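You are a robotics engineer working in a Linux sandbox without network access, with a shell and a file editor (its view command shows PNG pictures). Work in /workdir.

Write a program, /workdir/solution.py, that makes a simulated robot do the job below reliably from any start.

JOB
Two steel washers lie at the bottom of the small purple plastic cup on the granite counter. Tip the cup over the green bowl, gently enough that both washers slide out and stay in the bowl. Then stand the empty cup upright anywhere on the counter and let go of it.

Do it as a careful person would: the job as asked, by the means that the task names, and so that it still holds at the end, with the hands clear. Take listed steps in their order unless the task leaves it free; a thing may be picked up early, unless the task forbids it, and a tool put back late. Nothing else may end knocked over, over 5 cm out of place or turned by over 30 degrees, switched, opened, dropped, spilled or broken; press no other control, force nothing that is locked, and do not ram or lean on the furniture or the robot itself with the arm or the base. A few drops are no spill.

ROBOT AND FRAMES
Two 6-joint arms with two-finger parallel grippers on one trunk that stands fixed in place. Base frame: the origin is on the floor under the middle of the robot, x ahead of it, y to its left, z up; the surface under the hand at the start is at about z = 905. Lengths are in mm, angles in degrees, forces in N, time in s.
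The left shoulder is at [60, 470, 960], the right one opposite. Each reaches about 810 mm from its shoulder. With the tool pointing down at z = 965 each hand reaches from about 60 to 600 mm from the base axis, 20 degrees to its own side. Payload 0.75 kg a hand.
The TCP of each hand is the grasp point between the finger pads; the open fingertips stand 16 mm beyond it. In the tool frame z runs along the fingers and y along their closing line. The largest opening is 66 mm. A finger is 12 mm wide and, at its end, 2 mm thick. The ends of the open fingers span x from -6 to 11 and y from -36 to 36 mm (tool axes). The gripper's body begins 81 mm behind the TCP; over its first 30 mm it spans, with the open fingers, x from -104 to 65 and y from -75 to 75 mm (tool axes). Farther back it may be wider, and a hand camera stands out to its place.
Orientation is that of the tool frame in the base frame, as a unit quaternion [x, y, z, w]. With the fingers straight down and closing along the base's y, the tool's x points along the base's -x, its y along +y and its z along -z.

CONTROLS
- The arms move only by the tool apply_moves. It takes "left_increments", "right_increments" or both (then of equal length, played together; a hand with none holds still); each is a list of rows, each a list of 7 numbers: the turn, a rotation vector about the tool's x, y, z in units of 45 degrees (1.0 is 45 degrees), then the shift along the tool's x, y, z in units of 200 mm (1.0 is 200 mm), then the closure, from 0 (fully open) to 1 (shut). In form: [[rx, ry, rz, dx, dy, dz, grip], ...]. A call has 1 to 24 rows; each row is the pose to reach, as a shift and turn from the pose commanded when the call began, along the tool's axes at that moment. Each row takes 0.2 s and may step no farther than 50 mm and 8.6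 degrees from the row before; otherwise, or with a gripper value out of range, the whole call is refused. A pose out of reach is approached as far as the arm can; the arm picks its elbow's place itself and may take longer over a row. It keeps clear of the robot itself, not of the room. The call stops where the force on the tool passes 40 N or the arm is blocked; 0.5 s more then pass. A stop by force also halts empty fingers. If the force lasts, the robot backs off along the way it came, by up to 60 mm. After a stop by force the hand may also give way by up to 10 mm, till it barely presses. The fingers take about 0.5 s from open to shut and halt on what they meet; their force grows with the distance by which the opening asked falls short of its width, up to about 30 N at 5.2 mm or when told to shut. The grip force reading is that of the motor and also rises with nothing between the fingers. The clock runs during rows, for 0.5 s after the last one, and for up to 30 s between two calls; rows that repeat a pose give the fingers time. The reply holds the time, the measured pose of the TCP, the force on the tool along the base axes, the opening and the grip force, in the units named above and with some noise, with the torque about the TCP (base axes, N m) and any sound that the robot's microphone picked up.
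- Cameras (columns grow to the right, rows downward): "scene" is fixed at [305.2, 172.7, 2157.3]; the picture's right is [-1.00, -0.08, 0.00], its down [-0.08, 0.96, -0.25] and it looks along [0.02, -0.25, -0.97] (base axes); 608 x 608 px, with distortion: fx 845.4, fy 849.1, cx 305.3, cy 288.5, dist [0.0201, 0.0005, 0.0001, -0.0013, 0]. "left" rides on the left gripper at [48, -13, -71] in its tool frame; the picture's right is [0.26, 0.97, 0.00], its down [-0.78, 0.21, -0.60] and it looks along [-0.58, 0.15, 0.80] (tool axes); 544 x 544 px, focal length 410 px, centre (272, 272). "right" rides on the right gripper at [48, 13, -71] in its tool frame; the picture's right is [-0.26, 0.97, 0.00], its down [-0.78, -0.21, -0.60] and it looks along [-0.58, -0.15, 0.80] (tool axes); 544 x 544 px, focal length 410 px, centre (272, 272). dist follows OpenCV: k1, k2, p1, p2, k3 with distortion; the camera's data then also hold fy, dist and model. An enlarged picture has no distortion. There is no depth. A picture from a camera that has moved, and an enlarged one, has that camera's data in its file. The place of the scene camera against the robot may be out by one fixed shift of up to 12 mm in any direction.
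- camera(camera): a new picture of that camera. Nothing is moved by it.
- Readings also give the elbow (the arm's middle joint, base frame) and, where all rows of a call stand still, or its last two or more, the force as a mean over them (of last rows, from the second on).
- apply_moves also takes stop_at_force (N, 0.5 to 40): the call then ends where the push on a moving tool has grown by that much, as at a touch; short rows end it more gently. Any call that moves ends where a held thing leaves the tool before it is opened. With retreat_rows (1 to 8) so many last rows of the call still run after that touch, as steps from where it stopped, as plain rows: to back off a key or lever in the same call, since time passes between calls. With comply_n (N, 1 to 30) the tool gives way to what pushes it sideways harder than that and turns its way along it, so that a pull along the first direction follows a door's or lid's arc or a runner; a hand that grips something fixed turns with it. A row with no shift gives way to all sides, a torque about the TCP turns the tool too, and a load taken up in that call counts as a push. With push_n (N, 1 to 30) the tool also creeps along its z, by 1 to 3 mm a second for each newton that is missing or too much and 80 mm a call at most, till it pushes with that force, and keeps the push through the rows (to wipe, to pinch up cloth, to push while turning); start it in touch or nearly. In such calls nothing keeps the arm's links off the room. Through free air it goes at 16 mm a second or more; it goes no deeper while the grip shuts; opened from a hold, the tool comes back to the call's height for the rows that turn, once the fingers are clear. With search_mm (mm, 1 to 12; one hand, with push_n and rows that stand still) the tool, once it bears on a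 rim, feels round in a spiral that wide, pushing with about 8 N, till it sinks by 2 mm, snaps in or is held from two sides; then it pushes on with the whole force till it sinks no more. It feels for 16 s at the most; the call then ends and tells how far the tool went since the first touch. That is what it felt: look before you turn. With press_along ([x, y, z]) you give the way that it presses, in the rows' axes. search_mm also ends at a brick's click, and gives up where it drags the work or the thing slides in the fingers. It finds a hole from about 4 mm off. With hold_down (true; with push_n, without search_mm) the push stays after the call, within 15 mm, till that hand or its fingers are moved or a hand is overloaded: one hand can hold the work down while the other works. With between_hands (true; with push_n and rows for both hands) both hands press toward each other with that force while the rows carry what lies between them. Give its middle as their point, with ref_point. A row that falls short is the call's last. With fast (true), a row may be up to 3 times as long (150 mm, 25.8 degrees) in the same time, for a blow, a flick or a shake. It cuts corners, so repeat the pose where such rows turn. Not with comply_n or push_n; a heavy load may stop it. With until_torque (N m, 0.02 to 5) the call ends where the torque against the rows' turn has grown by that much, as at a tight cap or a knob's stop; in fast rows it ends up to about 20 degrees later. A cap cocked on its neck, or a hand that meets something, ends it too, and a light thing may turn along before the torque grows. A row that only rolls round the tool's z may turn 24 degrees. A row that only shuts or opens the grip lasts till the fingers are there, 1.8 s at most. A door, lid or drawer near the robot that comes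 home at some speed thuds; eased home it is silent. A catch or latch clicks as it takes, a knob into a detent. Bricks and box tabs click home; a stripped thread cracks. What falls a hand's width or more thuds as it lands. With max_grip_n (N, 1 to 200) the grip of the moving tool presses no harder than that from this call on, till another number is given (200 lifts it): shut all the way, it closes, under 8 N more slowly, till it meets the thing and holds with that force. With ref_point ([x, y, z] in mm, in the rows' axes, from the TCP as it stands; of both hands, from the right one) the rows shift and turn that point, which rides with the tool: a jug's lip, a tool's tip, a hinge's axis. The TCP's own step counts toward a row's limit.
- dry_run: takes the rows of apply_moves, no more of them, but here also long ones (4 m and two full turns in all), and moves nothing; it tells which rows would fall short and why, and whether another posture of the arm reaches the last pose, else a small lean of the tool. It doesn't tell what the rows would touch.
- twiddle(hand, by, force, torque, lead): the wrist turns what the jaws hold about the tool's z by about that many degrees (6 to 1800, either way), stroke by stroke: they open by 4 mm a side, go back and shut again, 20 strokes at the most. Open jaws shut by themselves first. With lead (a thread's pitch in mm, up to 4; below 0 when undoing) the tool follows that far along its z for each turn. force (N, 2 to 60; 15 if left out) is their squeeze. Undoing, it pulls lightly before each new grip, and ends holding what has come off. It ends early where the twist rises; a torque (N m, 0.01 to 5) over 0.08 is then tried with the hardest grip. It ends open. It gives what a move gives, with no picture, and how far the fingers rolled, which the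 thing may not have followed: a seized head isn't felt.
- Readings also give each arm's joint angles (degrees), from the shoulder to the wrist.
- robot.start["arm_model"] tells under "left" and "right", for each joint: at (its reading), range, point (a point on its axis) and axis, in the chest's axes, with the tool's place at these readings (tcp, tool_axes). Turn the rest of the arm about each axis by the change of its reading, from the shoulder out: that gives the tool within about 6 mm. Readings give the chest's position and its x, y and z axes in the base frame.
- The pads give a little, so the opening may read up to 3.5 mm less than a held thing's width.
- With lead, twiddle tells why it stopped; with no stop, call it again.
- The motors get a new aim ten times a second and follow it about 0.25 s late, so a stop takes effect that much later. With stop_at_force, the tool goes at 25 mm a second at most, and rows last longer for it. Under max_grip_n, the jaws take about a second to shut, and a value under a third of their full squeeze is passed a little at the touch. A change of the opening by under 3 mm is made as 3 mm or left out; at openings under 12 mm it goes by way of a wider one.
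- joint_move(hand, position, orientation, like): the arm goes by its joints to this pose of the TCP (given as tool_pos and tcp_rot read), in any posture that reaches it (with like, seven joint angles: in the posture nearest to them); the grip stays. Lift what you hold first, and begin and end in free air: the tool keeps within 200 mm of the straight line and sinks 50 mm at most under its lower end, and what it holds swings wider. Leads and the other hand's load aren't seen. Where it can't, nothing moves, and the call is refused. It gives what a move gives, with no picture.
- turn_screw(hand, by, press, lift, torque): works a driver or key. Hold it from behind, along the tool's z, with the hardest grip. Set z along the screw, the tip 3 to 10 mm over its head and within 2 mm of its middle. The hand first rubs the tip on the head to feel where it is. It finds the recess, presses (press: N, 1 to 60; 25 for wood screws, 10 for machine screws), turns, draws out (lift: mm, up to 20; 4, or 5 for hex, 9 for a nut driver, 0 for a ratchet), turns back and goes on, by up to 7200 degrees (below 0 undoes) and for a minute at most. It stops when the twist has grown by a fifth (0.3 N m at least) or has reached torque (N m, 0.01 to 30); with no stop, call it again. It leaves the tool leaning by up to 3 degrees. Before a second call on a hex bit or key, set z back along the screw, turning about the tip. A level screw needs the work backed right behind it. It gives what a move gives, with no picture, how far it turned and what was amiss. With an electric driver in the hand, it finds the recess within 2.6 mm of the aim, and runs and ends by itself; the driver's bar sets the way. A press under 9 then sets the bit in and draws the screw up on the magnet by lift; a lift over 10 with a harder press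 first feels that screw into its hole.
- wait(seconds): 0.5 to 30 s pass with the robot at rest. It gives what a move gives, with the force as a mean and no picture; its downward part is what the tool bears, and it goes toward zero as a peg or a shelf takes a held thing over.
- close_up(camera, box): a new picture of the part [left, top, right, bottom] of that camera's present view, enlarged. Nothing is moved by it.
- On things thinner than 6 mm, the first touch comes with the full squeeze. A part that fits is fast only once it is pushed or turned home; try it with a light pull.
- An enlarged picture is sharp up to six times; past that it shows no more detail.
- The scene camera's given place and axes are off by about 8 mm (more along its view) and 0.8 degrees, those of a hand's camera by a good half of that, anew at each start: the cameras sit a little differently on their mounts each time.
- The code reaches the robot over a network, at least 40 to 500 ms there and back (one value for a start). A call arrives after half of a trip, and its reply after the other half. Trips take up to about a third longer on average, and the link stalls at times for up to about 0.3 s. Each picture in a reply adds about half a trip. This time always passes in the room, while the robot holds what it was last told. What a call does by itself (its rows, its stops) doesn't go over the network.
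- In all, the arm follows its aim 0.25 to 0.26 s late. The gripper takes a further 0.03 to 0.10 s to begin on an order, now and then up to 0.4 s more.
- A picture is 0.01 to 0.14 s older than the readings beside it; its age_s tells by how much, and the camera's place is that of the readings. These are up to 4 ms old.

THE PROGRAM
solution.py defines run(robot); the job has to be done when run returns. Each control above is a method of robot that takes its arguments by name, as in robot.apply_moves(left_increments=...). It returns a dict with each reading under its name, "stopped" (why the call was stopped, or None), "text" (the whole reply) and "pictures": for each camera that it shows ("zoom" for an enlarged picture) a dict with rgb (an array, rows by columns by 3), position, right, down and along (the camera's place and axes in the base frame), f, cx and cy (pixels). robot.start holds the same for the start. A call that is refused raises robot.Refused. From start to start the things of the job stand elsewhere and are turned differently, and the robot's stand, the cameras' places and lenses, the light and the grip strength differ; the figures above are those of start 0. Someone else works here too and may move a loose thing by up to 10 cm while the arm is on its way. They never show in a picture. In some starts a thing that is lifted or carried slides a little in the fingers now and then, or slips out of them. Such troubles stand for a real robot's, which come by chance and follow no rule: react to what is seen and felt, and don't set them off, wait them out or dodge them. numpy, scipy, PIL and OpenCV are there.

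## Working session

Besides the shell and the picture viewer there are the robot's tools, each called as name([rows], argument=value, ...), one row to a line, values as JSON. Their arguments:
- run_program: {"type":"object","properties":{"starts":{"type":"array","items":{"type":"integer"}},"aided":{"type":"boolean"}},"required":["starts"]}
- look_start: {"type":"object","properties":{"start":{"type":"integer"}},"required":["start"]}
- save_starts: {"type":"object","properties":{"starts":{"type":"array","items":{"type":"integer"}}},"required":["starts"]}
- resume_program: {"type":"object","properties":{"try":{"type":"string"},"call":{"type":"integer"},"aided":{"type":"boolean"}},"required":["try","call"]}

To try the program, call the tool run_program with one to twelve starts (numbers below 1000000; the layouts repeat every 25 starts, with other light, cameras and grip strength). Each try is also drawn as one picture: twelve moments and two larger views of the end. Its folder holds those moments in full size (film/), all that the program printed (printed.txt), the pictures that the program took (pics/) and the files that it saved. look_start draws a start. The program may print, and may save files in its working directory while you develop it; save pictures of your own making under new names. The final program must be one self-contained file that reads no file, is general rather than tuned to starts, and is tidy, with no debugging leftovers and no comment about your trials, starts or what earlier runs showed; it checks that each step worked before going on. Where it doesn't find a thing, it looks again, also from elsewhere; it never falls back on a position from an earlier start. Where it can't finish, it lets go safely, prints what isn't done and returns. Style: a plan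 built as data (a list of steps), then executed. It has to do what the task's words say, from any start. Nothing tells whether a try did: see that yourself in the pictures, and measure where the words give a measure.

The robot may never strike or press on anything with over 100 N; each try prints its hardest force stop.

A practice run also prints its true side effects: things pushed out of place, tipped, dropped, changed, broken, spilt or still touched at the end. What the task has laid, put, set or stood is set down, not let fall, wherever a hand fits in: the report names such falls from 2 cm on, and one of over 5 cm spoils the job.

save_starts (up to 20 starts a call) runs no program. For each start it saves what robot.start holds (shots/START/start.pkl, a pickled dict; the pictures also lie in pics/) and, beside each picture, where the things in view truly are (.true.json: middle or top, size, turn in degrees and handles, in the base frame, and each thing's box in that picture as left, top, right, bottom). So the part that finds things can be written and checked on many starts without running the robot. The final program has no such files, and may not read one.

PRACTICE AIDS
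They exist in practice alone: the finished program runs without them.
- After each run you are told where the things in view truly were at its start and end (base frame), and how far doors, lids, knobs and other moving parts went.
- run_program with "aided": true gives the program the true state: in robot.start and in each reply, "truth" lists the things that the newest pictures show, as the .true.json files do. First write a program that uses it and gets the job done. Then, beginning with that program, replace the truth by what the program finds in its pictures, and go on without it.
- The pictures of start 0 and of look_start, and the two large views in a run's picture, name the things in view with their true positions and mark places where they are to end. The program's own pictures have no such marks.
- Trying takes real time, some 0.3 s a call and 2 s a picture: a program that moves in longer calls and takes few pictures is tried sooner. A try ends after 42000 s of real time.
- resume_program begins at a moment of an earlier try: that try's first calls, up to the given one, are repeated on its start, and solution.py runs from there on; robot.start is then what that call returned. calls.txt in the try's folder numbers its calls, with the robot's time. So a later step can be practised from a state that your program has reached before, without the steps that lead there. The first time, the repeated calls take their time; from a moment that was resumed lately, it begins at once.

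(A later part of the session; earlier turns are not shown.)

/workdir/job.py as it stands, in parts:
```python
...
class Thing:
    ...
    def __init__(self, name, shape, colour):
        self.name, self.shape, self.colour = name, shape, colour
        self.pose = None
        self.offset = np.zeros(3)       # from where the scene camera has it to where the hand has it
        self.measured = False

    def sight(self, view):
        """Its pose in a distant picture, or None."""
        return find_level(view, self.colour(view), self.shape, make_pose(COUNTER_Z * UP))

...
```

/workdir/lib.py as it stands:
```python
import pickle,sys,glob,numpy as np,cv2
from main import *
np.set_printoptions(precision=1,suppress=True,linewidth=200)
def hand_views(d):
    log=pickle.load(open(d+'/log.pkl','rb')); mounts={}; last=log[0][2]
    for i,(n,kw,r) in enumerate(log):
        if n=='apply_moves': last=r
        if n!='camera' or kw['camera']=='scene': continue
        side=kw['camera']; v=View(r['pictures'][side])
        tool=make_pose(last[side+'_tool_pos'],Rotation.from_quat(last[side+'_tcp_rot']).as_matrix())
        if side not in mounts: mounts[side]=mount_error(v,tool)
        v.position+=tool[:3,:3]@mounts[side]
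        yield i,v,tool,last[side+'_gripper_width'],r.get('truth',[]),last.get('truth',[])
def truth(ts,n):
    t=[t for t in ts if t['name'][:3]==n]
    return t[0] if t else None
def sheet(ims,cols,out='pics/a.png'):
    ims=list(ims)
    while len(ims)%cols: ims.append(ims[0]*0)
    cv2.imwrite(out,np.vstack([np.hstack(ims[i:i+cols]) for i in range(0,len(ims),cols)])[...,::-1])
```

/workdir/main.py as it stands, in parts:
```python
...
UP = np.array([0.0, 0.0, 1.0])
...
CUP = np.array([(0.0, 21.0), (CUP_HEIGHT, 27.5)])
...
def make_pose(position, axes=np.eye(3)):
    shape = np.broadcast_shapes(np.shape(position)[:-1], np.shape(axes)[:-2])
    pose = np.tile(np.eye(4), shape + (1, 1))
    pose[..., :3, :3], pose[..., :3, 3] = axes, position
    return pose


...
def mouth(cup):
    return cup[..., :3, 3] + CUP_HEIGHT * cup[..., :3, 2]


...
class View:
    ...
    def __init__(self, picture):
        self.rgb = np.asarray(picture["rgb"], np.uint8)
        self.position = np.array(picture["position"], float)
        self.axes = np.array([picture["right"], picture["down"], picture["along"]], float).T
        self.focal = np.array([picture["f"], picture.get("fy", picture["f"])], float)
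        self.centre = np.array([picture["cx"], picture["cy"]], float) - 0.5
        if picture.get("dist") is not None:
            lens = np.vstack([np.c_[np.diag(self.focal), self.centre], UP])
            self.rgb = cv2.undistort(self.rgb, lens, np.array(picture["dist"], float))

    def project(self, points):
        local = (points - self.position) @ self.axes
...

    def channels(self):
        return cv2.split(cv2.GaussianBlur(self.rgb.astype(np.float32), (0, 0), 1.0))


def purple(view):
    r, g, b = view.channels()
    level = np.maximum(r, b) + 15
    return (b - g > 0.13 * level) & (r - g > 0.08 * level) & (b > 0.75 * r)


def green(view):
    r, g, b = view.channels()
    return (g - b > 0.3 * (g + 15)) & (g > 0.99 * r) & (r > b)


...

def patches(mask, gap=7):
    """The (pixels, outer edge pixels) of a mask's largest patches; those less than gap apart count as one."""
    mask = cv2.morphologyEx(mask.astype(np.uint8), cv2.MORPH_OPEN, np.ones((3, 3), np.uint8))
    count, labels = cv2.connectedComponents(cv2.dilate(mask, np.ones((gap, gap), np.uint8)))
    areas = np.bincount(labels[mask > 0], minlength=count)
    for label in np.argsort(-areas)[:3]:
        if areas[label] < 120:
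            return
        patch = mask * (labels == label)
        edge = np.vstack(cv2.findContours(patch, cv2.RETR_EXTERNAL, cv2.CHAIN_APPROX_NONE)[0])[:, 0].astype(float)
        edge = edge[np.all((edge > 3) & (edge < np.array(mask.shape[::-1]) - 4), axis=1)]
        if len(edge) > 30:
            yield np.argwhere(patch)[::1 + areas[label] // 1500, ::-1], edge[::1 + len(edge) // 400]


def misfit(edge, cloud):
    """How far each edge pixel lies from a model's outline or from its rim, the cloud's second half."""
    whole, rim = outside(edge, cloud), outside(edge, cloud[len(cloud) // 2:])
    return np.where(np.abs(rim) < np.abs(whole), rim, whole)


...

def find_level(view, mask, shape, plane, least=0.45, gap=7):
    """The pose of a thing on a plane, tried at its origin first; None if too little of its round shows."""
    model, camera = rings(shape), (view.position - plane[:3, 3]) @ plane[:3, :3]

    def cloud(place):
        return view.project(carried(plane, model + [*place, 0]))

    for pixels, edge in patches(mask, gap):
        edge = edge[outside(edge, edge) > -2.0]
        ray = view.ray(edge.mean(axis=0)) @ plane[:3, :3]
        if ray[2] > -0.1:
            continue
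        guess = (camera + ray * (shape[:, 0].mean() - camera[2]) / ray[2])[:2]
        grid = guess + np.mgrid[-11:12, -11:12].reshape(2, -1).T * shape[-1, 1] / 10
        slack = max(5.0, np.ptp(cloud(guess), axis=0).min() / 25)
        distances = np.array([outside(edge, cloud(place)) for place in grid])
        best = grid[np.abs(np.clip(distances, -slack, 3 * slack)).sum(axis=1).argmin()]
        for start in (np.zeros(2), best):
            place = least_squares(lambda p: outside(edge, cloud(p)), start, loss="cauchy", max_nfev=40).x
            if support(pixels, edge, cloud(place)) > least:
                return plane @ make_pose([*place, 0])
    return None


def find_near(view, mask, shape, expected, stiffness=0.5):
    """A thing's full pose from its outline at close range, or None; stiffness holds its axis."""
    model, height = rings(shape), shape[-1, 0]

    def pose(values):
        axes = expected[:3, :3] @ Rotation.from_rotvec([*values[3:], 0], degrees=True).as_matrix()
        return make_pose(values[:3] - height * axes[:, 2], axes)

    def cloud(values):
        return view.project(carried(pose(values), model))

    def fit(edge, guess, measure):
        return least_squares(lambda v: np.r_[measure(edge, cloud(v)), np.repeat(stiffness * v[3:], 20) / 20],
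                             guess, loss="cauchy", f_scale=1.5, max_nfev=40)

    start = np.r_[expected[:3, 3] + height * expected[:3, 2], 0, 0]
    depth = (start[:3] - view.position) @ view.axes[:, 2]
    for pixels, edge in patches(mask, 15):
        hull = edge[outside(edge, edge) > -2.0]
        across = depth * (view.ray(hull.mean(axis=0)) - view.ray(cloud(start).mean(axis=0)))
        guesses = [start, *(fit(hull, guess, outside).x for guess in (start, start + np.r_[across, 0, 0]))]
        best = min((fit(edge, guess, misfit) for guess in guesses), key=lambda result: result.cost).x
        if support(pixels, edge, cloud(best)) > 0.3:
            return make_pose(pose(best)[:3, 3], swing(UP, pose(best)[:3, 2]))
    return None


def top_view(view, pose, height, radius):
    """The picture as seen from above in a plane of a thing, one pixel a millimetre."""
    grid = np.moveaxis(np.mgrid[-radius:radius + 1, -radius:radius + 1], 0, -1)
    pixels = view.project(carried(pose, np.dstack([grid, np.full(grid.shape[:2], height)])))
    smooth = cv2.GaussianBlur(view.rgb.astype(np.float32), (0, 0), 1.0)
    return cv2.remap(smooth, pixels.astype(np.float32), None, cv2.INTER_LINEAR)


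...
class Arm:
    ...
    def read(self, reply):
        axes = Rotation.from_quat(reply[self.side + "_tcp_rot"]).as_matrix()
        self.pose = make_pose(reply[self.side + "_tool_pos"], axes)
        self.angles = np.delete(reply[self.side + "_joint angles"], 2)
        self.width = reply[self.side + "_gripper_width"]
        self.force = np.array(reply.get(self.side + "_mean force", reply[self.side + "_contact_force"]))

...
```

View /workdir/pics/a.png

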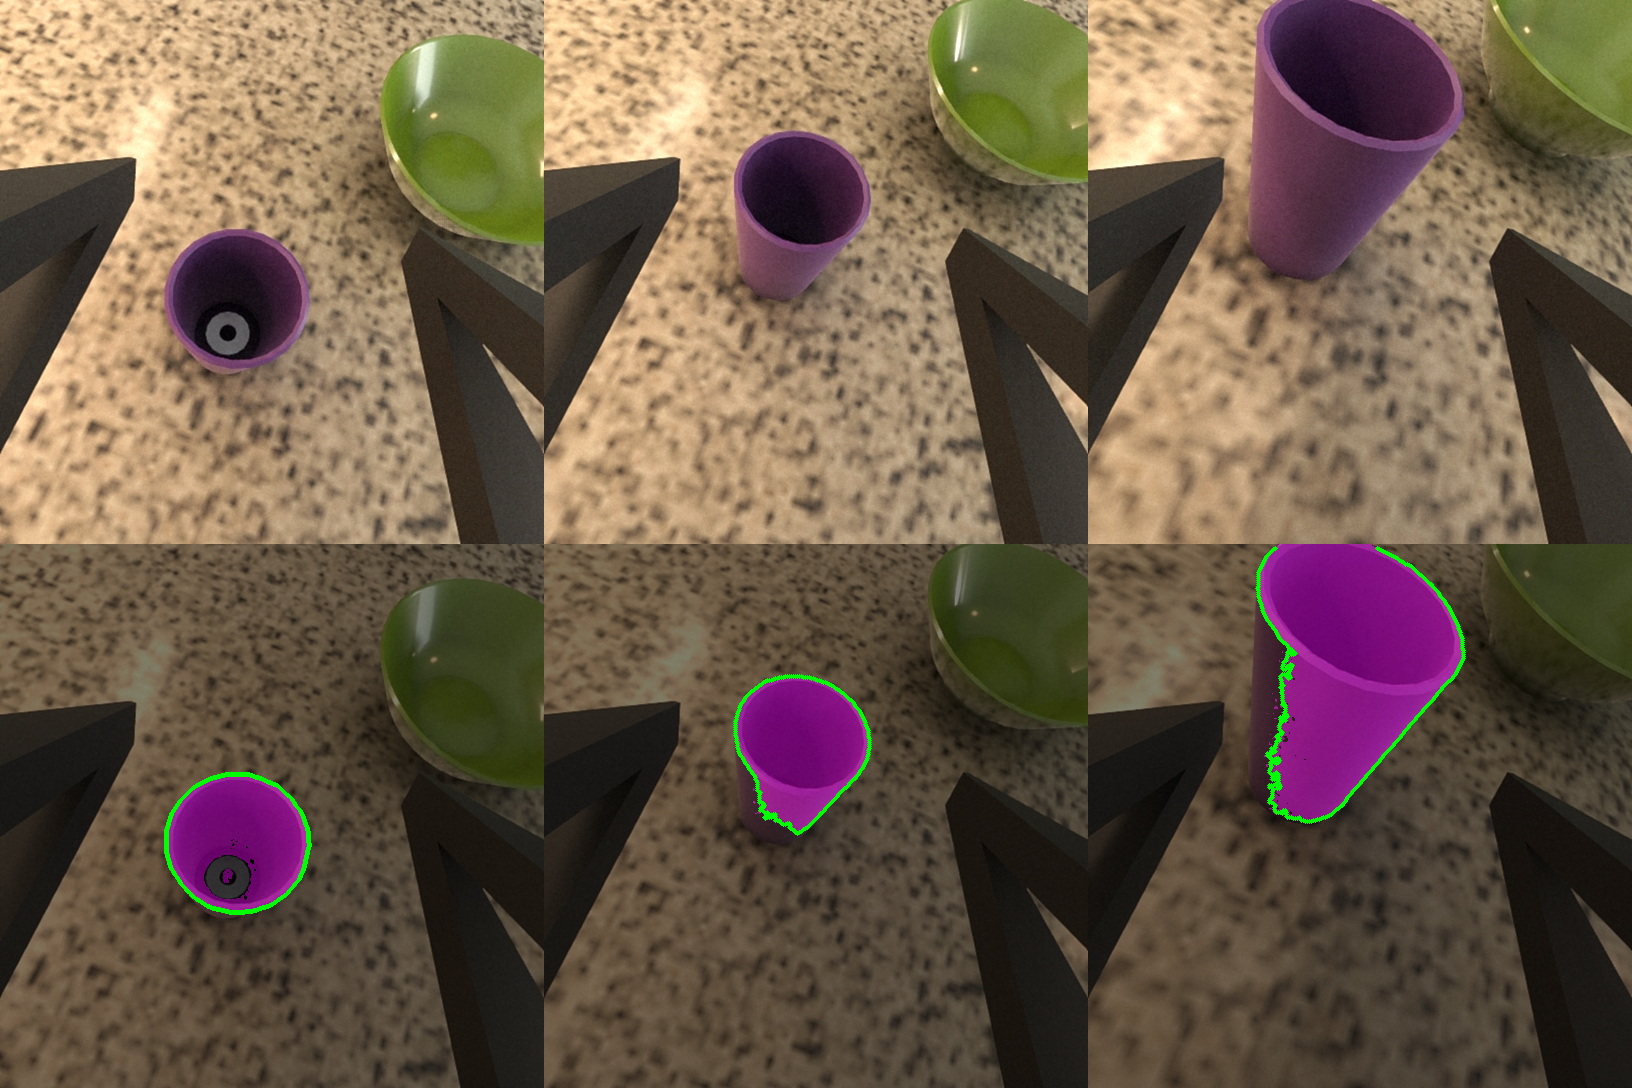

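```bash
cd /workdir && python3 - <<'E'
s=open('main.py').read()
def rep(a,b):
    global s
    assert s.count(a)>=1,a
    s=s.replace(a,b)
a=s.index("def patches("); b=s.index("def misfit(")
s=s[:a]+'''def patches(view, colour, gap):
    """The (pixels, sharp outer edge) of a colour's largest patches; those less than gap apart count as one."""
    mask = cv2.morphologyEx(colour(view).astype(np.uint8), cv2.MORPH_OPEN, np.ones((3, 3), np.uint8))
    contrast = cv2.morphologyEx(np.log(view.smooth + 15), cv2.MORPH_GRADIENT, np.ones((7, 7), np.uint8))
    sharp = np.pad(contrast.max(axis=2)[4:-4, 4:-4] > 0.22, 4)
    count, labels = cv2.connectedComponents(cv2.dilate(mask, np.ones((gap, gap), np.uint8)))
    areas = np.bincount(labels[mask > 0], minlength=count)
    for label in np.argsort(-areas)[:3]:
        if areas[label] < 120:
            return
        patch = mask * (labels == label)
        edge = np.vstack(cv2.findContours(patch, cv2.RETR_EXTERNAL, cv2.CHAIN_APPROX_NONE)[0])[:, 0]
        edge = edge[sharp[edge[:, 1], edge[:, 0]]].astype(float)
        if len(edge) > 30:
            yield np.argwhere(patch)[::1 + areas[label] // 1500, ::-1], edge[::1 + len(edge) // 400]


'''+s[b:]
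rep("def find_level(view, mask,","def find_level(view, colour,")
rep("def find_near(view, mask,","def find_near(view, colour,")
rep("patches(mask, gap)","patches(view, colour, gap)")
rep("patches(mask, 15)","patches(view, colour, 15)")
rep('''
    def channels(self):
        return cv2.split(cv2.GaussianBlur(self.rgb.astype(np.float32), (0, 0), 1.0))
''','')
rep('''np.array(picture["dist"], float))
''','''np.array(picture["dist"], float))
        self.smooth = cv2.GaussianBlur(self.rgb.astype(np.float32), (0, 0), 1.0)
''')
rep("view.channels()","cv2.split(view.smooth)")
rep('''    smooth = cv2.GaussianBlur(view.rgb.astype(np.float32), (0, 0), 1.0)
    return cv2.remap(smooth,''','''    return cv2.remap(view.smooth,''')
open('main.py','w').write(s)
s=open('job.py').read()
rep("self.colour(view)","self.colour"); rep("purple(view)","purple"); rep("green(view)","green")
open('job.py','w').write(s)
E
cat > f2.py <<'E'
from lib import *
import main
rng=np.random.default_rng(0)
for d in sorted(glob.glob(sys.argv[1])):
    E=[];bad=[]
    for i,v,tool,w,ts,tl in hand_views(d):
        t=truth(ts,'toy')
        if not t or t['tilt']>0 or w<60 or np.linalg.norm((tool[:3,3]-t['centre'])[:2])>90: continue
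        c=np.array(t['centre']); ax=Rotation.from_rotvec(rng.normal(0,3,3),degrees=True).as_matrix()
        p=find_near(v,purple,CUP,make_pose(c+rng.normal(0,5,3)+42.5*UP-85*ax[:,2],ax))
        if p is None: bad.append(i)
        else: E.append(np.r_[i,mouth(p)-c-42.5*UP,p[:2,2]*57.3])
    if E:
        E=np.array(E); m=np.median(E,axis=0); dv=np.abs(E-m)
        print(d[5:].ljust(12),len(E),'med',m[1:],'max dev',dv.max(0)[1:],'worst',int(E[dv[:,4:].max(1).argmax(),0]),'none',bad)
E
python3 f2.py 'runs/00[678]_*'
```

```text
006_start10  8 med [ 1.3  0.2 -6.8 -0.1  1.6] max dev [1.2 2.  1.1 0.3 0.5] worst 54 none []
006_start17  8 med [ 1.1 -5.  -0.4  3.6 -2.3] max dev [4.5 2.8 1.4 1.4 1.1] worst 48 none []
006_start4   15 med [ 1.4 -0.9 -0.9  0.8 -0.9] max dev [2.8 2.  2.1 1.3 1.3] worst 81 none []
006_start8   8 med [ 1.5  1.9 -3.1 -2.3  1.5] max dev [4.4 2.8 1.4 0.3 2.1] worst 7 none []
007_start11  12 med [-3.  -1.2 -4.7  2.8 -5.3] max dev [1.7 5.3 2.2 1.3 0.5] worst 78 none []
007_start12  7 med [-9.6 11.9  4.2 -3.  -0.5] max dev [5.7 2.5 2.2 1.1 0.6] worst 46 none []
007_start13  7 med [ 0.3 -0.2 -6.2 -1.6 -1. ] max dev [3.3 4.1 4.3 0.8 0.5] worst 11 none []
007_start14  7 med [ 1.8  3.2  0.9 -1.2 -1.4] max dev [2.3 1.9 0.8 1.2 0.6] worst 47 none []
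007_start15  13 med [ 5.3 -6.7 -5.5  1.6  1.8] max dev [ 9.2 10.   3.8  2.6  1.2] worst 78 none []
007_start16  7 med [11.  -6.7  8.2 -2.2  1.5] max dev [4.6 4.9 3.9 0.8 0.3] worst 12 none []
007_start18  7 med [ -2.1   1.6 -11.6  -4.8  -3. ] max dev [9.7 6.4 3.4 1.  1.1] worst 42 none []
007_start2   7 med [ 3.1  0.3  5.9 -1.6 -3.6] max dev [2.  5.8 2.6 1.9 0.8] worst 44 none []
007_start3   7 med [-2.   0.6 -2.2  0.1  0.4] max dev [1.4 1.3 2.6 1.1 3.3] worst 44 none []
007_start6   7 med [  5.1 -10.3  -7.7   2.1   1.8] max dev [2.8 1.2 2.6 0.8 0.3] worst 12 none []
007_start7   7 med [-1.4 -6.  -7.   3.5 -1.9] max dev [3.6 5.2 3.8 0.8 0.5] worst 14 none []
007_start9   5 med [-19.9   1.6 -38.2   0.8  -7.9] max dev [0.3 0.4 0.3 0.2 0.1] worst 26 none []
008_start19  7 med [1.6 3.1 3.  0.5 1.2] max dev [1.8 1.7 1.9 1.7 1. ] worst 8 none []
008_start20  7 med [ 0.8 -5.5 -4.8  1.7  0.9] max dev [2.4 0.5 1.5 0.7 0.2] worst 58 none []
008_start21  7 med [-2.7  2.1  1.5  3.   2.9] max dev [6.8 1.7 4.4 0.3 1.3] worst 67 none []
008_start23  7 med [-5.9 15.1  4.1 -1.3 -6.6] max dev [3.3 8.2 3.9 4.4 2.2] worst 8 none []
008_start24  7 med [ 1.4 -5.1  0.6  1.4 -0.3] max dev [1.7 0.7 2.2 0.6 0.2] worst 12 none []
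008_start35  7 med [ 1.6 -0.2 -7.2  0.8  1.4] max dev [1.9 3.4 1.6 0.6 0.4] worst 21 none []
008_start42  7 med [-2.2 -2.7  3.3  4.1 -3.1] max dev [6.6 3.5 1.9 5.3 1.3] worst 7 none []
008_start54  13 med [ 2.1 -0.9 -2.2  0.8 -0.9] max dev [3.7 1.6 2.2 1.4 1.4] worst 42 none []
008_start61  7 med [-3.4  0.6 -5.3  2.7 -5.8] max dev [2.3 8.2 2.5 2.4 1.2] worst 8 none []
008_start77  7 med [-3.9  0.4 -7.  -1.9 -0.2] max dev [4.2 1.3 2.1 1.2 1.2] worst 59 none []
008_start9   7 med [-19.8  -2.5 -29.6  -0.3  -6.6] max dev [ 5.7 11.9  7.6  1.8  0.9] worst 57 none []
```

```bash
cd /workdir; ls; wc -l main.py job.py shim.py; cat main.py
```

```text
body.py
col.py
dump.py
e1.py
exp1.py
exp2.py
f1.py
f2.py
fing.py
job.py
kin.py
lib.py
m1.py
main.py
mont.py
pics
runs
shim.py
shots
shp.py
solution.py
start0
summ.py
t1.py
t2.py
trk.py
trk2.py
vis.py
w1.py
w2.py
w3.py
w4.py
  601 main.py
  347 job.py
   32 shim.py
  980 total
"""Tip the washers from the purple cup into the green bowl, then stand the cup on the counter.

The cup is taken from the side with the hand camera on top, where it looks into the cup.
Half a roll of the wrist then turns the cup's mouth down, low over the middle of the bowl.
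Lengths are in mm, angles in degrees. A pose is a 4 x 4 matrix, a path an array of poses.
The pose of the cup or the bowl has its origin in the foot and its z along the axis.
"""
from itertools import chain

import cv2
import numpy as np
from scipy.ndimage import map_coordinates
from scipy.optimize import least_squares
from scipy.spatial.transform import Rotation

UP = np.array([0.0, 0.0, 1.0])
COUNTER_Z = 914.0

# The things, as rings of (height, radius).
CUP_HEIGHT = 85.0
CUP = np.array([(0.0, 21.0), (CUP_HEIGHT, 27.5)])
BOWL = np.array([(16.0, 36.0), (60.0, 74.5)])
CUP_FLOOR = 6.0
WASHER_AREA = 390.0

# The hand in its tool frame, one half of it: a finger's outline, and spheres (x, y, z, radius).
FINGER = np.array([(-14.6, 36.2, -24), (-1.9, 33, 16), (7.8, 33, 16), (7.8, 34.8, 16), (13.4, 44.2, -9)])
HALF_HAND = np.array([
    (3, 35, 10, 8), (0, 40, -20, 16), (15, 43, -52, 16), (-16, 43, -52, 16),
    (8, 62, -90, 18), (-12, 62, -90, 18), (15, 25, -92, 18), (-22, 25, -92, 18),
    (54, 14, -84, 13), (-97, 12, -103, 12), (-106, 12, -116, 12), (-72, 10, -120, 20),
    (0, 0, -130, 38), (0, 0, -200, 40)], float)
HAND = np.vstack([HALF_HAND, HALF_HAND * [1, -1, 1, 1]])

GRIP_HEIGHT = 58.0
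GRIP_FORCE = 12.0
GRIP_PITCHES = (33.0, 42.0, 52.0)
PAD = np.array([2.0, 0.0, 1.0])
HEADING_OFFSETS = np.array([12, 20, 30, 42, 55, 70, -12, -20, -30, -42, -55, -70])
APPROACH = ((55.0, 95.0), (54.0, 40.0), (24.0, 16.0), (0.0, 0.0))   # behind and above the grip
LOOK_HEIGHT = 165.0
POUR_TILTS = (113.0, 130.0)
MARGIN = 15.0
ATTEMPTS = 7

# How far the joints rest from their command when they fall and rise; refined from the readings.
LAG = np.array([(0.2, 0.0, 0.4, 0.0, 0.3, 0.4), (-0.1, -1.5, -0.4, 0.0, -0.1, -0.2)])
SHOULDER_LAG_PER_MM = np.array([0.0043, 0.0028])


class Trouble(Exception):
    """A step did not work."""


# ---------------------------------------------------------------- geometry

def unit(v):
    return v / np.linalg.norm(v, axis=-1, keepdims=True)


def turn(axis, degrees):
    vector = np.multiply.outer(np.radians(degrees), np.eye(3)["xyz".index(axis)])
    return Rotation.from_rotvec(vector).as_matrix()


def swing(a, b):
    """The smallest turn that takes direction a to direction b."""
    a, b = unit(a), unit(b)
    return Rotation.from_quat([*np.cross(a, b), 1 + a @ b]).as_matrix()


def make_pose(position, axes=np.eye(3)):
    shape = np.broadcast_shapes(np.shape(position)[:-1], np.shape(axes)[:-2])
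    pose = np.tile(np.eye(4), shape + (1, 1))
    pose[..., :3, :3], pose[..., :3, 3] = axes, position
    return pose


def shifted(pose, shift):
    return make_pose(pose[..., :3, 3] + shift, pose[..., :3, :3])


def carried(pose, points):
    """Points given in a pose's frame, in the outer frame."""
    return points @ np.swapaxes(pose[..., :3, :3], -1, -2) + pose[..., None, :3, 3]


def tilt(pose):
    return np.degrees(np.arccos(np.clip(pose[..., 2, 2], -1, 1)))


def upright(pose):
    return make_pose(pose[:3, 3])


def mouth(cup):
    return cup[..., :3, 3] + CUP_HEIGHT * cup[..., :3, 2]


def grip_pitch(held):
    """How far down the fingers point when the cup that they hold is upright."""
    return np.degrees(np.arctan2(-held[2, 2], held[0, 2]))


def aim(heading, pitch, roll=180.0):
    """Tool axes for fingers that point to a heading and down by pitch; roll 180 has the camera on top."""
    return turn("z", heading) @ turn("y", pitch) @ turn("x", roll) @ turn("y", 90.0)


def bearing(vector):
    return np.degrees(np.arctan2(vector[..., 1], vector[..., 0]))


def line(start, end, mm=15.0, degrees=4.0):
    """A straight path in steps of at most that size, without its start."""
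    shift = end[:3, 3] - start[:3, 3]
    twist = Rotation.from_matrix(end[:3, :3] @ start[:3, :3].T).as_rotvec()
    count = int(max(np.linalg.norm(shift) / mm, np.degrees(np.linalg.norm(twist)) / degrees)) + 1
    part = np.arange(1, count + 1)[:, None] / count
    return make_pose(start[:3, 3] + part * shift, Rotation.from_rotvec(part * twist).as_matrix() @ start[:3, :3])


def rings(shape, count=48):
    angles = np.linspace(0, 2 * np.pi, count, endpoint=False)
    return np.vstack([np.c_[r * np.cos(angles), r * np.sin(angles), np.full(count, h)] for h, r in shape])


def hand_with(held):
    """The spheres of the hand and of the cup that it holds."""
    points = carried(held, rings(np.linspace(*CUP, 4), 12))
    return np.vstack([HAND, np.c_[points, np.ones(len(points))]])


def lift_needed(path, spheres, floor, things):
    """How far each pose must rise to keep its margin over the counter and the (shape, pose) things."""
    centres, radii = carried(path, spheres[:, :3]), spheres[:, 3] + MARGIN
    lowest = np.broadcast_to(radii, centres.shape[:-1])
    for shape, pose in things:
        distance = np.linalg.norm(centres[..., :2] - pose[:2, 3], axis=-1)
        for height, radius in np.linspace(*shape, 7):
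            room = radii ** 2 - (distance - radius) ** 2
            lowest = np.maximum(lowest, np.where(room > 0, height + np.sqrt(np.abs(room)), 0))
    return (floor + lowest - centres[..., 2]).max(axis=-1)


def ramped(lift, slope):
    """The lowest heights above these that change by at most slope a step."""
    steps = np.arange(len(lift))
    return (lift - slope * np.abs(steps - steps[:, None])).max(axis=1)


# ---------------------------------------------------------------- vision

class View:
    """A picture without distortion, and its camera."""

    def __init__(self, picture):
        self.rgb = np.asarray(picture["rgb"], np.uint8)
        self.position = np.array(picture["position"], float)
        self.axes = np.array([picture["right"], picture["down"], picture["along"]], float).T
        self.focal = np.array([picture["f"], picture.get("fy", picture["f"])], float)
        self.centre = np.array([picture["cx"], picture["cy"]], float) - 0.5
        if picture.get("dist") is not None:
            lens = np.vstack([np.c_[np.diag(self.focal), self.centre], UP])
            self.rgb = cv2.undistort(self.rgb, lens, np.array(picture["dist"], float))
        self.smooth = cv2.GaussianBlur(self.rgb.astype(np.float32), (0, 0), 1.0)

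    def project(self, points):
        local = (points - self.position) @ self.axes
        return local[..., :2] / np.maximum(local[..., 2:], 5.0) * self.focal + self.centre

    def ray(self, pixel):
        return self.axes @ np.append((pixel - self.centre) / self.focal, 1.0)


def purple(view):
    r, g, b = cv2.split(view.smooth)
    level = np.maximum(r, b) + 15
    return (b - g > 0.13 * level) & (r - g > 0.08 * level) & (b > 0.75 * r)


def green(view):
    r, g, b = cv2.split(view.smooth)
    return (g - b > 0.3 * (g + 15)) & (g > 0.99 * r) & (r > b)


def outside(points, cloud):
    """How far each pixel lies outside the convex hull of a cloud of pixels."""
    corners = cloud[cv2.convexHull(cloud.astype(np.float32), returnPoints=False)[:, 0]]
    edges = np.roll(corners, -1, axis=0) - corners
    normals = unit(np.c_[edges[:, 1], -edges[:, 0]])
    return (points @ normals.T - np.sum(corners * normals, axis=1)).max(axis=-1)


def patches(view, colour, gap):
    """The (pixels, sharp outer edge) of a colour's largest patches; those less than gap apart count as one."""
    mask = cv2.morphologyEx(colour(view).astype(np.uint8), cv2.MORPH_OPEN, np.ones((3, 3), np.uint8))
    contrast = cv2.morphologyEx(np.log(view.smooth + 15), cv2.MORPH_GRADIENT, np.ones((7, 7), np.uint8))
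    sharp = np.pad(contrast.max(axis=2)[4:-4, 4:-4] > 0.22, 4)
    count, labels = cv2.connectedComponents(cv2.dilate(mask, np.ones((gap, gap), np.uint8)))
    areas = np.bincount(labels[mask > 0], minlength=count)
    for label in np.argsort(-areas)[:3]:
        if areas[label] < 120:
            return
        patch = mask * (labels == label)
        edge = np.vstack(cv2.findContours(patch, cv2.RETR_EXTERNAL, cv2.CHAIN_APPROX_NONE)[0])[:, 0]
        edge = edge[sharp[edge[:, 1], edge[:, 0]]].astype(float)
        if len(edge) > 30:
            yield np.argwhere(patch)[::1 + areas[label] // 1500, ::-1], edge[::1 + len(edge) // 400]


def misfit(edge, cloud):
    """How far each edge pixel lies from a model's outline or from its rim, the cloud's second half."""
    whole, rim = outside(edge, cloud), outside(edge, cloud[len(cloud) // 2:])
    return np.where(np.abs(rim) < np.abs(whole), rim, whole)


def support(pixels, edge, cloud):
    """The share of a model's round along which edge pixels lie; none if much of the patch lies beyond it."""
    slack = 1.2 + 0.008 * np.ptp(cloud, axis=0).min()
    if np.mean(outside(pixels, cloud) > 2 * slack) > 0.15:
        return 0.0
    spokes = edge[np.abs(misfit(edge, cloud)) < slack] - (cloud.min(axis=0) + cloud.max(axis=0)) / 2
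    return len(np.unique(bearing(spokes) // 10)) / 36


def find_level(view, colour, shape, plane, least=0.45, gap=7):
    """The pose of a thing on a plane, tried at its origin first; None if too little of its round shows."""
    model, camera = rings(shape), (view.position - plane[:3, 3]) @ plane[:3, :3]

    def cloud(place):
        return view.project(carried(plane, model + [*place, 0]))

    for pixels, edge in patches(view, colour, gap):
        edge = edge[outside(edge, edge) > -2.0]
        ray = view.ray(edge.mean(axis=0)) @ plane[:3, :3]
        if ray[2] > -0.1:
            continue
        guess = (camera + ray * (shape[:, 0].mean() - camera[2]) / ray[2])[:2]
        grid = guess + np.mgrid[-11:12, -11:12].reshape(2, -1).T * shape[-1, 1] / 10
        slack = max(5.0, np.ptp(cloud(guess), axis=0).min() / 25)
        distances = np.array([outside(edge, cloud(place)) for place in grid])
        best = grid[np.abs(np.clip(distances, -slack, 3 * slack)).sum(axis=1).argmin()]
        for start in (np.zeros(2), best):
            place = least_squares(lambda p: outside(edge, cloud(p)), start, loss="cauchy", max_nfev=40).x
            if support(pixels, edge, cloud(place)) > least:
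                return plane @ make_pose([*place, 0])
    return None


def find_near(view, colour, shape, expected, stiffness=0.5):
    """A thing's full pose from its outline at close range, or None; stiffness holds its axis."""
    model, height = rings(shape), shape[-1, 0]

    def pose(values):
        axes = expected[:3, :3] @ Rotation.from_rotvec([*values[3:], 0], degrees=True).as_matrix()
        return make_pose(values[:3] - height * axes[:, 2], axes)

    def cloud(values):
        return view.project(carried(pose(values), model))

    def fit(edge, guess, measure):
        return least_squares(lambda v: np.r_[measure(edge, cloud(v)), np.repeat(stiffness * v[3:], 20) / 20],
                             guess, loss="cauchy", f_scale=1.5, max_nfev=40)

    start = np.r_[expected[:3, 3] + height * expected[:3, 2], 0, 0]
    depth = (start[:3] - view.position) @ view.axes[:, 2]
    for pixels, edge in patches(view, colour, 15):
        hull = edge[outside(edge, edge) > -2.0]
        across = depth * (view.ray(hull.mean(axis=0)) - view.ray(cloud(start).mean(axis=0)))
        guesses = [start, *(fit(hull, guess, outside).x for guess in (start, start + np.r_[across, 0, 0]))]
        best = min((fit(edge, guess, misfit) for guess in guesses), key=lambda result: result.cost).x
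        if support(pixels, edge, cloud(best)) > 0.3:
            return make_pose(pose(best)[:3, 3], swing(UP, pose(best)[:3, 2]))
    return None


def top_view(view, pose, height, radius):
    """The picture as seen from above in a plane of a thing, one pixel a millimetre."""
    grid = np.moveaxis(np.mgrid[-radius:radius + 1, -radius:radius + 1], 0, -1)
    pixels = view.project(carried(pose, np.dstack([grid, np.full(grid.shape[:2], height)])))
    return cv2.remap(view.smooth, pixels.astype(np.float32), None, cv2.INTER_LINEAR)


def disc(radius, size):
    return np.hypot(*np.mgrid[-size:size + 1, -size:size + 1]) <= radius


def washer_in_cup(view, cup):
    """Whether the middle of the cup's dark floor is covered by something bright."""
    shade = top_view(view, cup, CUP_FLOOR, 17)[..., 1] + 3
    return np.percentile(shade[disc(10, 17)], 65) > 3.2 * np.percentile(shade[disc(17, 17)], 15)


def steel_in_bowl(view, bowl):
    """The grey area on the bowl's green floor, in washers."""
    _, g, b = cv2.split(top_view(view, bowl, BOWL[0, 0] + 2, 42) + 1)
    grey = disc(42, 42) & (b / g > np.median(b / g) + 0.25)
    return cv2.morphologyEx(grey.astype(np.uint8), cv2.MORPH_OPEN, disc(2, 2).astype(np.uint8)).sum() / WASHER_AREA


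def bare_counter(view, place, sample):
    """Whether the counter round a place has the same colour as it has round a sample place."""
    def colours(point):
        patch = top_view(view, make_pose(point), 0.0, 60)[:120, :120]
        return np.log(cv2.resize(patch, (4, 4), interpolation=cv2.INTER_AREA).reshape(-1, 3) + 1)

    change = colours(place) - np.median(colours(sample), axis=0)
    return np.abs(change).max() < 0.5 and np.ptp(change, axis=1).max() < 0.2


def mount_error(view, tool):
    """How far a hand camera sits from its given place (tool axes), from where it sees the open fingers."""
    shade = np.clip(view.rgb.astype(np.float32).mean(axis=2), 55, 110)
    error = np.zeros(3)
    for step, reach, blur, gap in ((1.5, 10, 4.0, 6.0), (0.4, 5, 1.5, 2.5)):
        image = cv2.GaussianBlur(shade, (0, 0), blur)
        span = slice(-reach, reach + 1)
        grid = error + step * np.mgrid[span, span, span].reshape(3, -1).T
        contrast = np.zeros(len(grid))
        for side in (-1, 1):
            for corner, count in ((0, 24), (1, 10), (3, 16)):
                points = np.linspace(FINGER[corner], FINGER[corner + 1], count) * [1, side, 1]
                pixels = view.project(carried(tool, points - grid[:, None]))
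                normal = side * unit(pixels[:, -1:] - pixels[:, :1])[..., ::-1] * [1, -1]
                for sign in (1, -1):
                    columns, rows = np.moveaxis(pixels + sign * gap * normal, -1, 0)
                    contrast += sign * map_coordinates(image, [rows, columns], order=1, mode="nearest").sum(axis=1)
        error = grid[contrast.argmax()]
    return error


# ---------------------------------------------------------------- arms

class Arm:
    """One arm: its kinematics, its readings and its moves."""

    def __init__(self, robot, side):
        self.robot, self.side = robot, side
        model = robot.start["arm_model"][side]
        points = np.array(model["point"])
        self.sense = np.sign(model["axis"][0][2])
        links = (points[[3, 5]] - points[[1, 3]]) @ turn("z", self.sense * model["at"][0])
        slopes = bearing(links[:, [0, 2]])
        self.shoulder = points[1] + robot.start["chest position"]
        self.upper, self.fore = np.linalg.norm(links, axis=1)
        self.hand = np.linalg.norm(model["tcp"] - points[5])
        self.zeros = model["at"][1] + slopes[0], model["at"][3] - slopes[0] + slopes[1]
        self.limits = np.delete(np.array(model["range"]), 2, axis=0)
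        self.lag, self.rising = LAG.copy(), np.zeros(6, int)
        self.closure = 0.0
        self.mount_errors = []
        self.read(robot.start)
        self.goal = self.command = self.pose
        self.rest = make_pose(self.shoulder + [240, 0, 220], aim(0.0, 90.0, 0.0))

    def joints(self, path):
        """The six joint angles for each pose, and how far the arm is from full stretch."""
        wrist = path[:, :3, 3] - self.hand * path[:, :3, 2] - self.shoulder
        span = np.linalg.norm(wrist, axis=1)
        rise = np.degrees(np.arcsin(wrist[:, 2] / span))

        def corner(near, far):
            return np.degrees(np.arccos(np.clip((near ** 2 + span ** 2 - far ** 2) / (2 * near * span), -1, 1)))

        upper, fore = rise + corner(self.upper, self.fore), rise - corner(self.fore, self.upper)
        local = turn("y", fore) @ turn("z", -bearing(wrist)) @ path[:, :3, :3] @ turn("y", -90.0)
        angles = np.c_[self.sense * bearing(wrist), self.zeros[0] - upper, self.zeros[1] + upper - fore,
                       self.sense * np.degrees(np.arctan2(local[:, 1, 0], -local[:, 2, 0])),
                       np.degrees(np.arccos(np.clip(local[:, 0, 0], -1, 1))),
                       self.sense * np.degrees(np.arctan2(local[:, 0, 1], local[:, 0, 2]))]
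        return angles, self.upper + self.fore - span

    def poses(self, angles):
        """The pose of the tool for each row of joint angles."""
        upper = turn("z", self.sense * angles[:, 0]) @ turn("y", angles[:, 1] - self.zeros[0])
        fore = upper @ turn("y", angles[:, 2] - self.zeros[1])
        axes = fore @ turn("x", self.sense * angles[:, 3]) @ aim(0.0, angles[:, 4], self.sense * angles[:, 5])
        wrist = self.shoulder + self.upper * upper[:, :, 0] + self.fore * fore[:, :, 0]
        return make_pose(wrist + self.hand * axes[:, :, 2], axes)

    def strain(self, path):
        """A cost for coming near full stretch, a straight wrist or a joint's end; infinite beyond."""
        angles, slack = self.joints(path)
        room = np.minimum(angles - self.limits[:, 0], self.limits[:, 1] - angles).min()
        slack, bend = slack.min(), angles[:, 4].min()
        if slack < 8 or bend < 14 or room < 6 or np.abs(np.diff(angles, axis=0)).max(initial=0) > 60:
            return np.inf
        return np.sum(np.maximum(0, [(70 - slack) / 30, (40 - bend) / 12, (30 - room) / 14]) ** 2)

    def headings(self, place):
        return bearing(place - self.shoulder) + HEADING_OFFSETS

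    def read(self, reply):
        axes = Rotation.from_quat(reply[self.side + "_tcp_rot"]).as_matrix()
        self.pose = make_pose(reply[self.side + "_tool_pos"], axes)
        self.angles = np.delete(reply[self.side + "_joint angles"], 2)
        self.width = reply[self.side + "_gripper_width"]
        self.force = np.array(reply.get(self.side + "_mean force", reply[self.side + "_contact_force"]))

    def send(self, path, **options):
        """Command these poses as they are; a stop on the way is trouble."""
        path = np.concatenate([line(a, b, 48.0, 8.3) for a, b in zip([self.command, *path], path)])
        for first in range(0, len(path), 24):
            part = path[first:first + 24]
            steps = np.linalg.inv(self.command) @ part
            turns = Rotation.from_matrix(steps[:, :3, :3]).as_rotvec(degrees=True)
            rows = np.c_[turns / 45, steps[:, :3, 3] / 200, np.full(len(part), self.closure)]
            reply = self.robot.apply_moves(**{self.side + "_increments": rows.tolist()}, **options)
            self.read(reply)
            if reply["stopped"]:
                self.goal = self.command = self.pose
                raise Trouble(f"the {self.side} arm was stopped: {reply['stopped']}")
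            self.command = part[-1]

    def follow(self, path):
        """Move along a path, with each joint's command led ahead by what its friction holds it back."""
        for part in np.array_split(path, len(path) // 24 + 1):
            wanted = self.joints(part)[0]
            reach = np.linalg.norm((part[:, :3, 3] - 100 * part[:, :3, 2] - self.shoulder)[:, :2], axis=1)
            commands, last, turned_at = wanted.copy(), self.angles, self.angles
            for row, command, distance in zip(wanted, commands, reach):
                moves = np.abs(row - last) > 0.12
                rising = np.where(moves, row > last, self.rising)
                turned_at = np.where(rising != self.rising, last, turned_at)
                self.rising, last = rising, np.where(moves, row, last)
                command -= self.lag[rising, range(6)]
                command[1] -= SHOULDER_LAG_PER_MM[rising[1]] * distance
            self.send(self.poses(commands))
            self.goal = part[-1]
            error = self.angles - wanted[-1]
            driven = (np.abs(last - turned_at) > 0.4) | ((error < 0) == self.rising)
            self.lag[self.rising, range(6)] += np.where(driven, 0.7 * np.clip(error, -1.5, 1.5), 0)

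    def go(self, target, mm=15.0):
        """Go straight to a pose and settle there."""
        self.follow(line(self.goal, target, mm))
        for _ in range(2):
            if np.linalg.norm(target[:3, 3] - self.pose[:3, 3]) > 2.5:
                self.follow(target[None])

    def travel(self, target):
        """Go to a pose by turning all joints evenly, with the whole hand higher than the cup."""
        ends = self.joints(np.array([self.goal, target]))[0]
        change = ends[1] - ends[0]
        path = self.poses(np.linspace(*ends, int(max(np.linalg.norm(change) / 6, np.abs(change[:3]).max() / 3)) + 2))
        lift = np.maximum(lift_needed(path, HAND, COUNTER_Z + CUP_HEIGHT + 30, []), 0)
        lift[[0, -1]] = 0
        self.follow(shifted(path, np.outer(lift, UP))[1:])

    def park(self):
        if np.linalg.norm((self.goal - self.rest)[:3, 3]) > 80:
            self.travel(self.rest)

    def is_low(self):
        """Whether any part of the hand is down among the things on the counter."""
        return lift_needed(self.goal, HAND, COUNTER_Z + CUP_HEIGHT + 15, []) > 0

    def lower_to_touch(self):
        """Lower in small steps until the hand no longer follows, then take the pressure off."""
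        heights = [self.pose[2, 3]]
        while len(heights) < 4 or heights[-4] - heights[-1] > 1.5:
            if len(heights) > 20:
                self.goal = self.pose
                raise Trouble("nothing was felt under the hand")
            self.send([shifted(self.command, -2.0 * UP)] * 2)
            heights.append(self.pose[2, 3])
        self.send([shifted(self.command, 5.0 * UP)])
        self.goal = self.pose

    def draw_back(self):
        """Leave the way the hand approaches a grip."""
        ahead = turn("z", bearing(self.goal[:3, 2]))[:, 0]
        stations = [shifted(self.goal, above * UP - behind * ahead) for behind, above in APPROACH[::-1]]
        self.follow(np.concatenate([line(a, b, 9.0) for a, b in zip(stations, stations[1:])]))

    def grip(self, closure):
        self.closure = closure
        self.send([self.command] * 5, max_grip_n=GRIP_FORCE)

    def look(self):
        """A picture of the hand camera, whose place is corrected whenever the fingers are open and free."""
        view = View(self.robot.camera(camera=self.side)["pictures"][self.side])
        if not self.mount_errors or (self.closure == 0 and not self.is_low()):
            self.mount_errors.append(mount_error(view, self.pose))
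            print("mount", self.mount_errors[-1])  #D
        view.position += self.pose[:3, :3] @ np.median(self.mount_errors, axis=0)
        return view


# ---------------------------------------------------------------- motion planning

def cheapest(choices):
    return min((c for c in choices if np.isfinite(c[0])), key=lambda c: c[0], default=None)


def bowl_zone(bowl):
    """The bowl as an obstacle, with room for an error in its place."""
    return [(BOWL, bowl), (BOWL + [0, 12], bowl)]


def look_pose(thing, heading, pitch):
    """The tool's pose from which the hand camera looks down into a thing."""
    return thing @ make_pose(LOOK_HEIGHT * UP, aim(heading, pitch))


def approach_path(cup, heading, pitch):
    """The stations from behind and above the cup down to the grip."""
    axes, ahead = aim(heading, pitch), turn("z", heading)[:, 0]
    grip = GRIP_HEIGHT * UP - axes @ PAD
    return cup @ make_pose([grip - behind * ahead + above * UP for behind, above in APPROACH], axes)


def grip_cost(arm, cup, bowl, heading, pitch):
    path = approach_path(cup, heading, pitch)
    cost = arm.strain(path) + (pitch - GRIP_PITCHES[0]) / 4
    if np.isfinite(cost) and lift_needed(path, HAND, cup[2, 3], bowl_zone(bowl)).max() <= 0:
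        return cost
    return np.inf


def grip_choices(arm, cup, bowl, pitches=GRIP_PITCHES):
    """The (cost, heading, pitch) of the ways for an arm to take or leave the cup, the best first."""
    choices = [(grip_cost(arm, cup, bowl, heading, pitch), heading, pitch)
               for pitch in pitches for heading in arm.headings(cup[:3, 3])]
    return sorted(choice for choice in choices if np.isfinite(choice[0]))


def carry_path(start, end, held, bowl):
    """Up from start, across with the cup clear of the counter and the bowl, and down to end."""
    across = np.concatenate([[start], line(start, end, 14.0, 3.0)])
    lift = lift_needed(across, hand_with(held), bowl[2, 3] + 5, bowl_zone(bowl))
    across = shifted(across, np.outer(ramped(np.maximum(lift, 0), 14.0), UP))
    return np.concatenate([line(start, across[0], 8.0), across[1:], line(across[-1], end, 8.0)])


def tipping_path(arm, held, bowl, heading, most):
    """From upright to a tilt of most, with the mouth as low over the bowl's middle as the hand allows."""
    pitch = grip_pitch(held)
    way = np.sign(arm.sense * arm.joints(look_pose(bowl, heading, pitch)[None])[0][0, 5])
    rolls = way * np.r_[np.arange(180, 84, -6.0), np.arange(84, 30, -2.0), np.arange(30, -1, -5.0)]
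    rise = max(0.0, 2 * pitch + most - 180)
    axes = aim(heading, pitch - rise * np.clip(1 - np.abs(rolls) / 84, 0, 1), rolls)
    path = make_pose(-8.0 * turn("z", heading)[:, 0] - axes @ mouth(held), axes)
    lift = lift_needed(path, hand_with(held), 0.0, [(BOWL, np.eye(4))])
    lift[0] = max(lift[0], CUP_HEIGHT + BOWL[-1, 0] + MARGIN + 8)
    return bowl @ shifted(path, np.outer(ramped(lift, 5.0), UP))


def pour_choice(arm, start, held, bowl, headings):
    """The (cost, heading, carry path) of the best way to pour for an arm that holds the cup; or None."""
    choices = []
    for heading in headings:
        tipping = tipping_path(arm, held, bowl, heading, POUR_TILTS[0])
        cost = arm.strain(tipping)
        if np.isfinite(cost):
            carry = carry_path(start, tipping[0], held, bowl)
            choices.append((cost + arm.strain(np.concatenate([carry, tipping])) + 0.02 * len(carry), heading, carry))
    return cheapest(choices)


def direct_choice(arms, cup, bowl):
    """The (cost, arm, heading, pitch, heading to pour) of the best grip that also allows pouring; or None."""
    best = (np.inf,)
    for arm in arms:
        if np.linalg.norm(bowl[:3, 3] - arm.shoulder) > arm.upper + arm.fore + arm.hand:
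            continue
        for cost, heading, pitch in grip_choices(arm, cup, bowl):
            if cost < best[0]:
                grip = approach_path(cup, heading, pitch)[-1]
                pour = pour_choice(arm, grip, np.linalg.inv(grip) @ cup, bowl, arm.headings(bowl[:3, 3]))
                if pour and cost + pour[0] < best[0]:
                    best = (cost + pour[0], arm, heading, pitch, pour[1])
    return cheapest([best])


def stand_choice(arm, start, held, spot, bowl, pitch):
    """The (cost, heading) of the best way for an arm that holds the cup to stand it on a spot; or None."""
    choices = []
    for cost, heading, _ in grip_choices(arm, spot, bowl, [pitch]):
        carry = carry_path(start, approach_path(spot, heading, pitch)[-1], held, bowl)
        choices.append((cost + arm.strain(carry) + abs(heading - bearing(start[:3, 2])) / 100, heading))
    return cheapest(choices)


def relay_choice(arms, cup, bowl, spots):
    """The (cost, arm, heading, pitch, spot) for first moving the cup to where it can be poured from."""
    choices = []
    for spot in spots:
        onward = direct_choice(arms, spot, bowl)
        if onward is None:
            continue
        for arm in arms:
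            for cost, heading, pitch in grip_choices(arm, cup, bowl)[:4]:
                grip = approach_path(cup, heading, pitch)[-1]
                stand = stand_choice(arm, grip, np.linalg.inv(grip) @ cup, spot, bowl, pitch)
                if stand:
                    choices.append((cost + stand[0] + 2 * onward[0], arm, heading, pitch, spot))
        if len(choices) >= 24:
            break
    return cheapest(choices)
```

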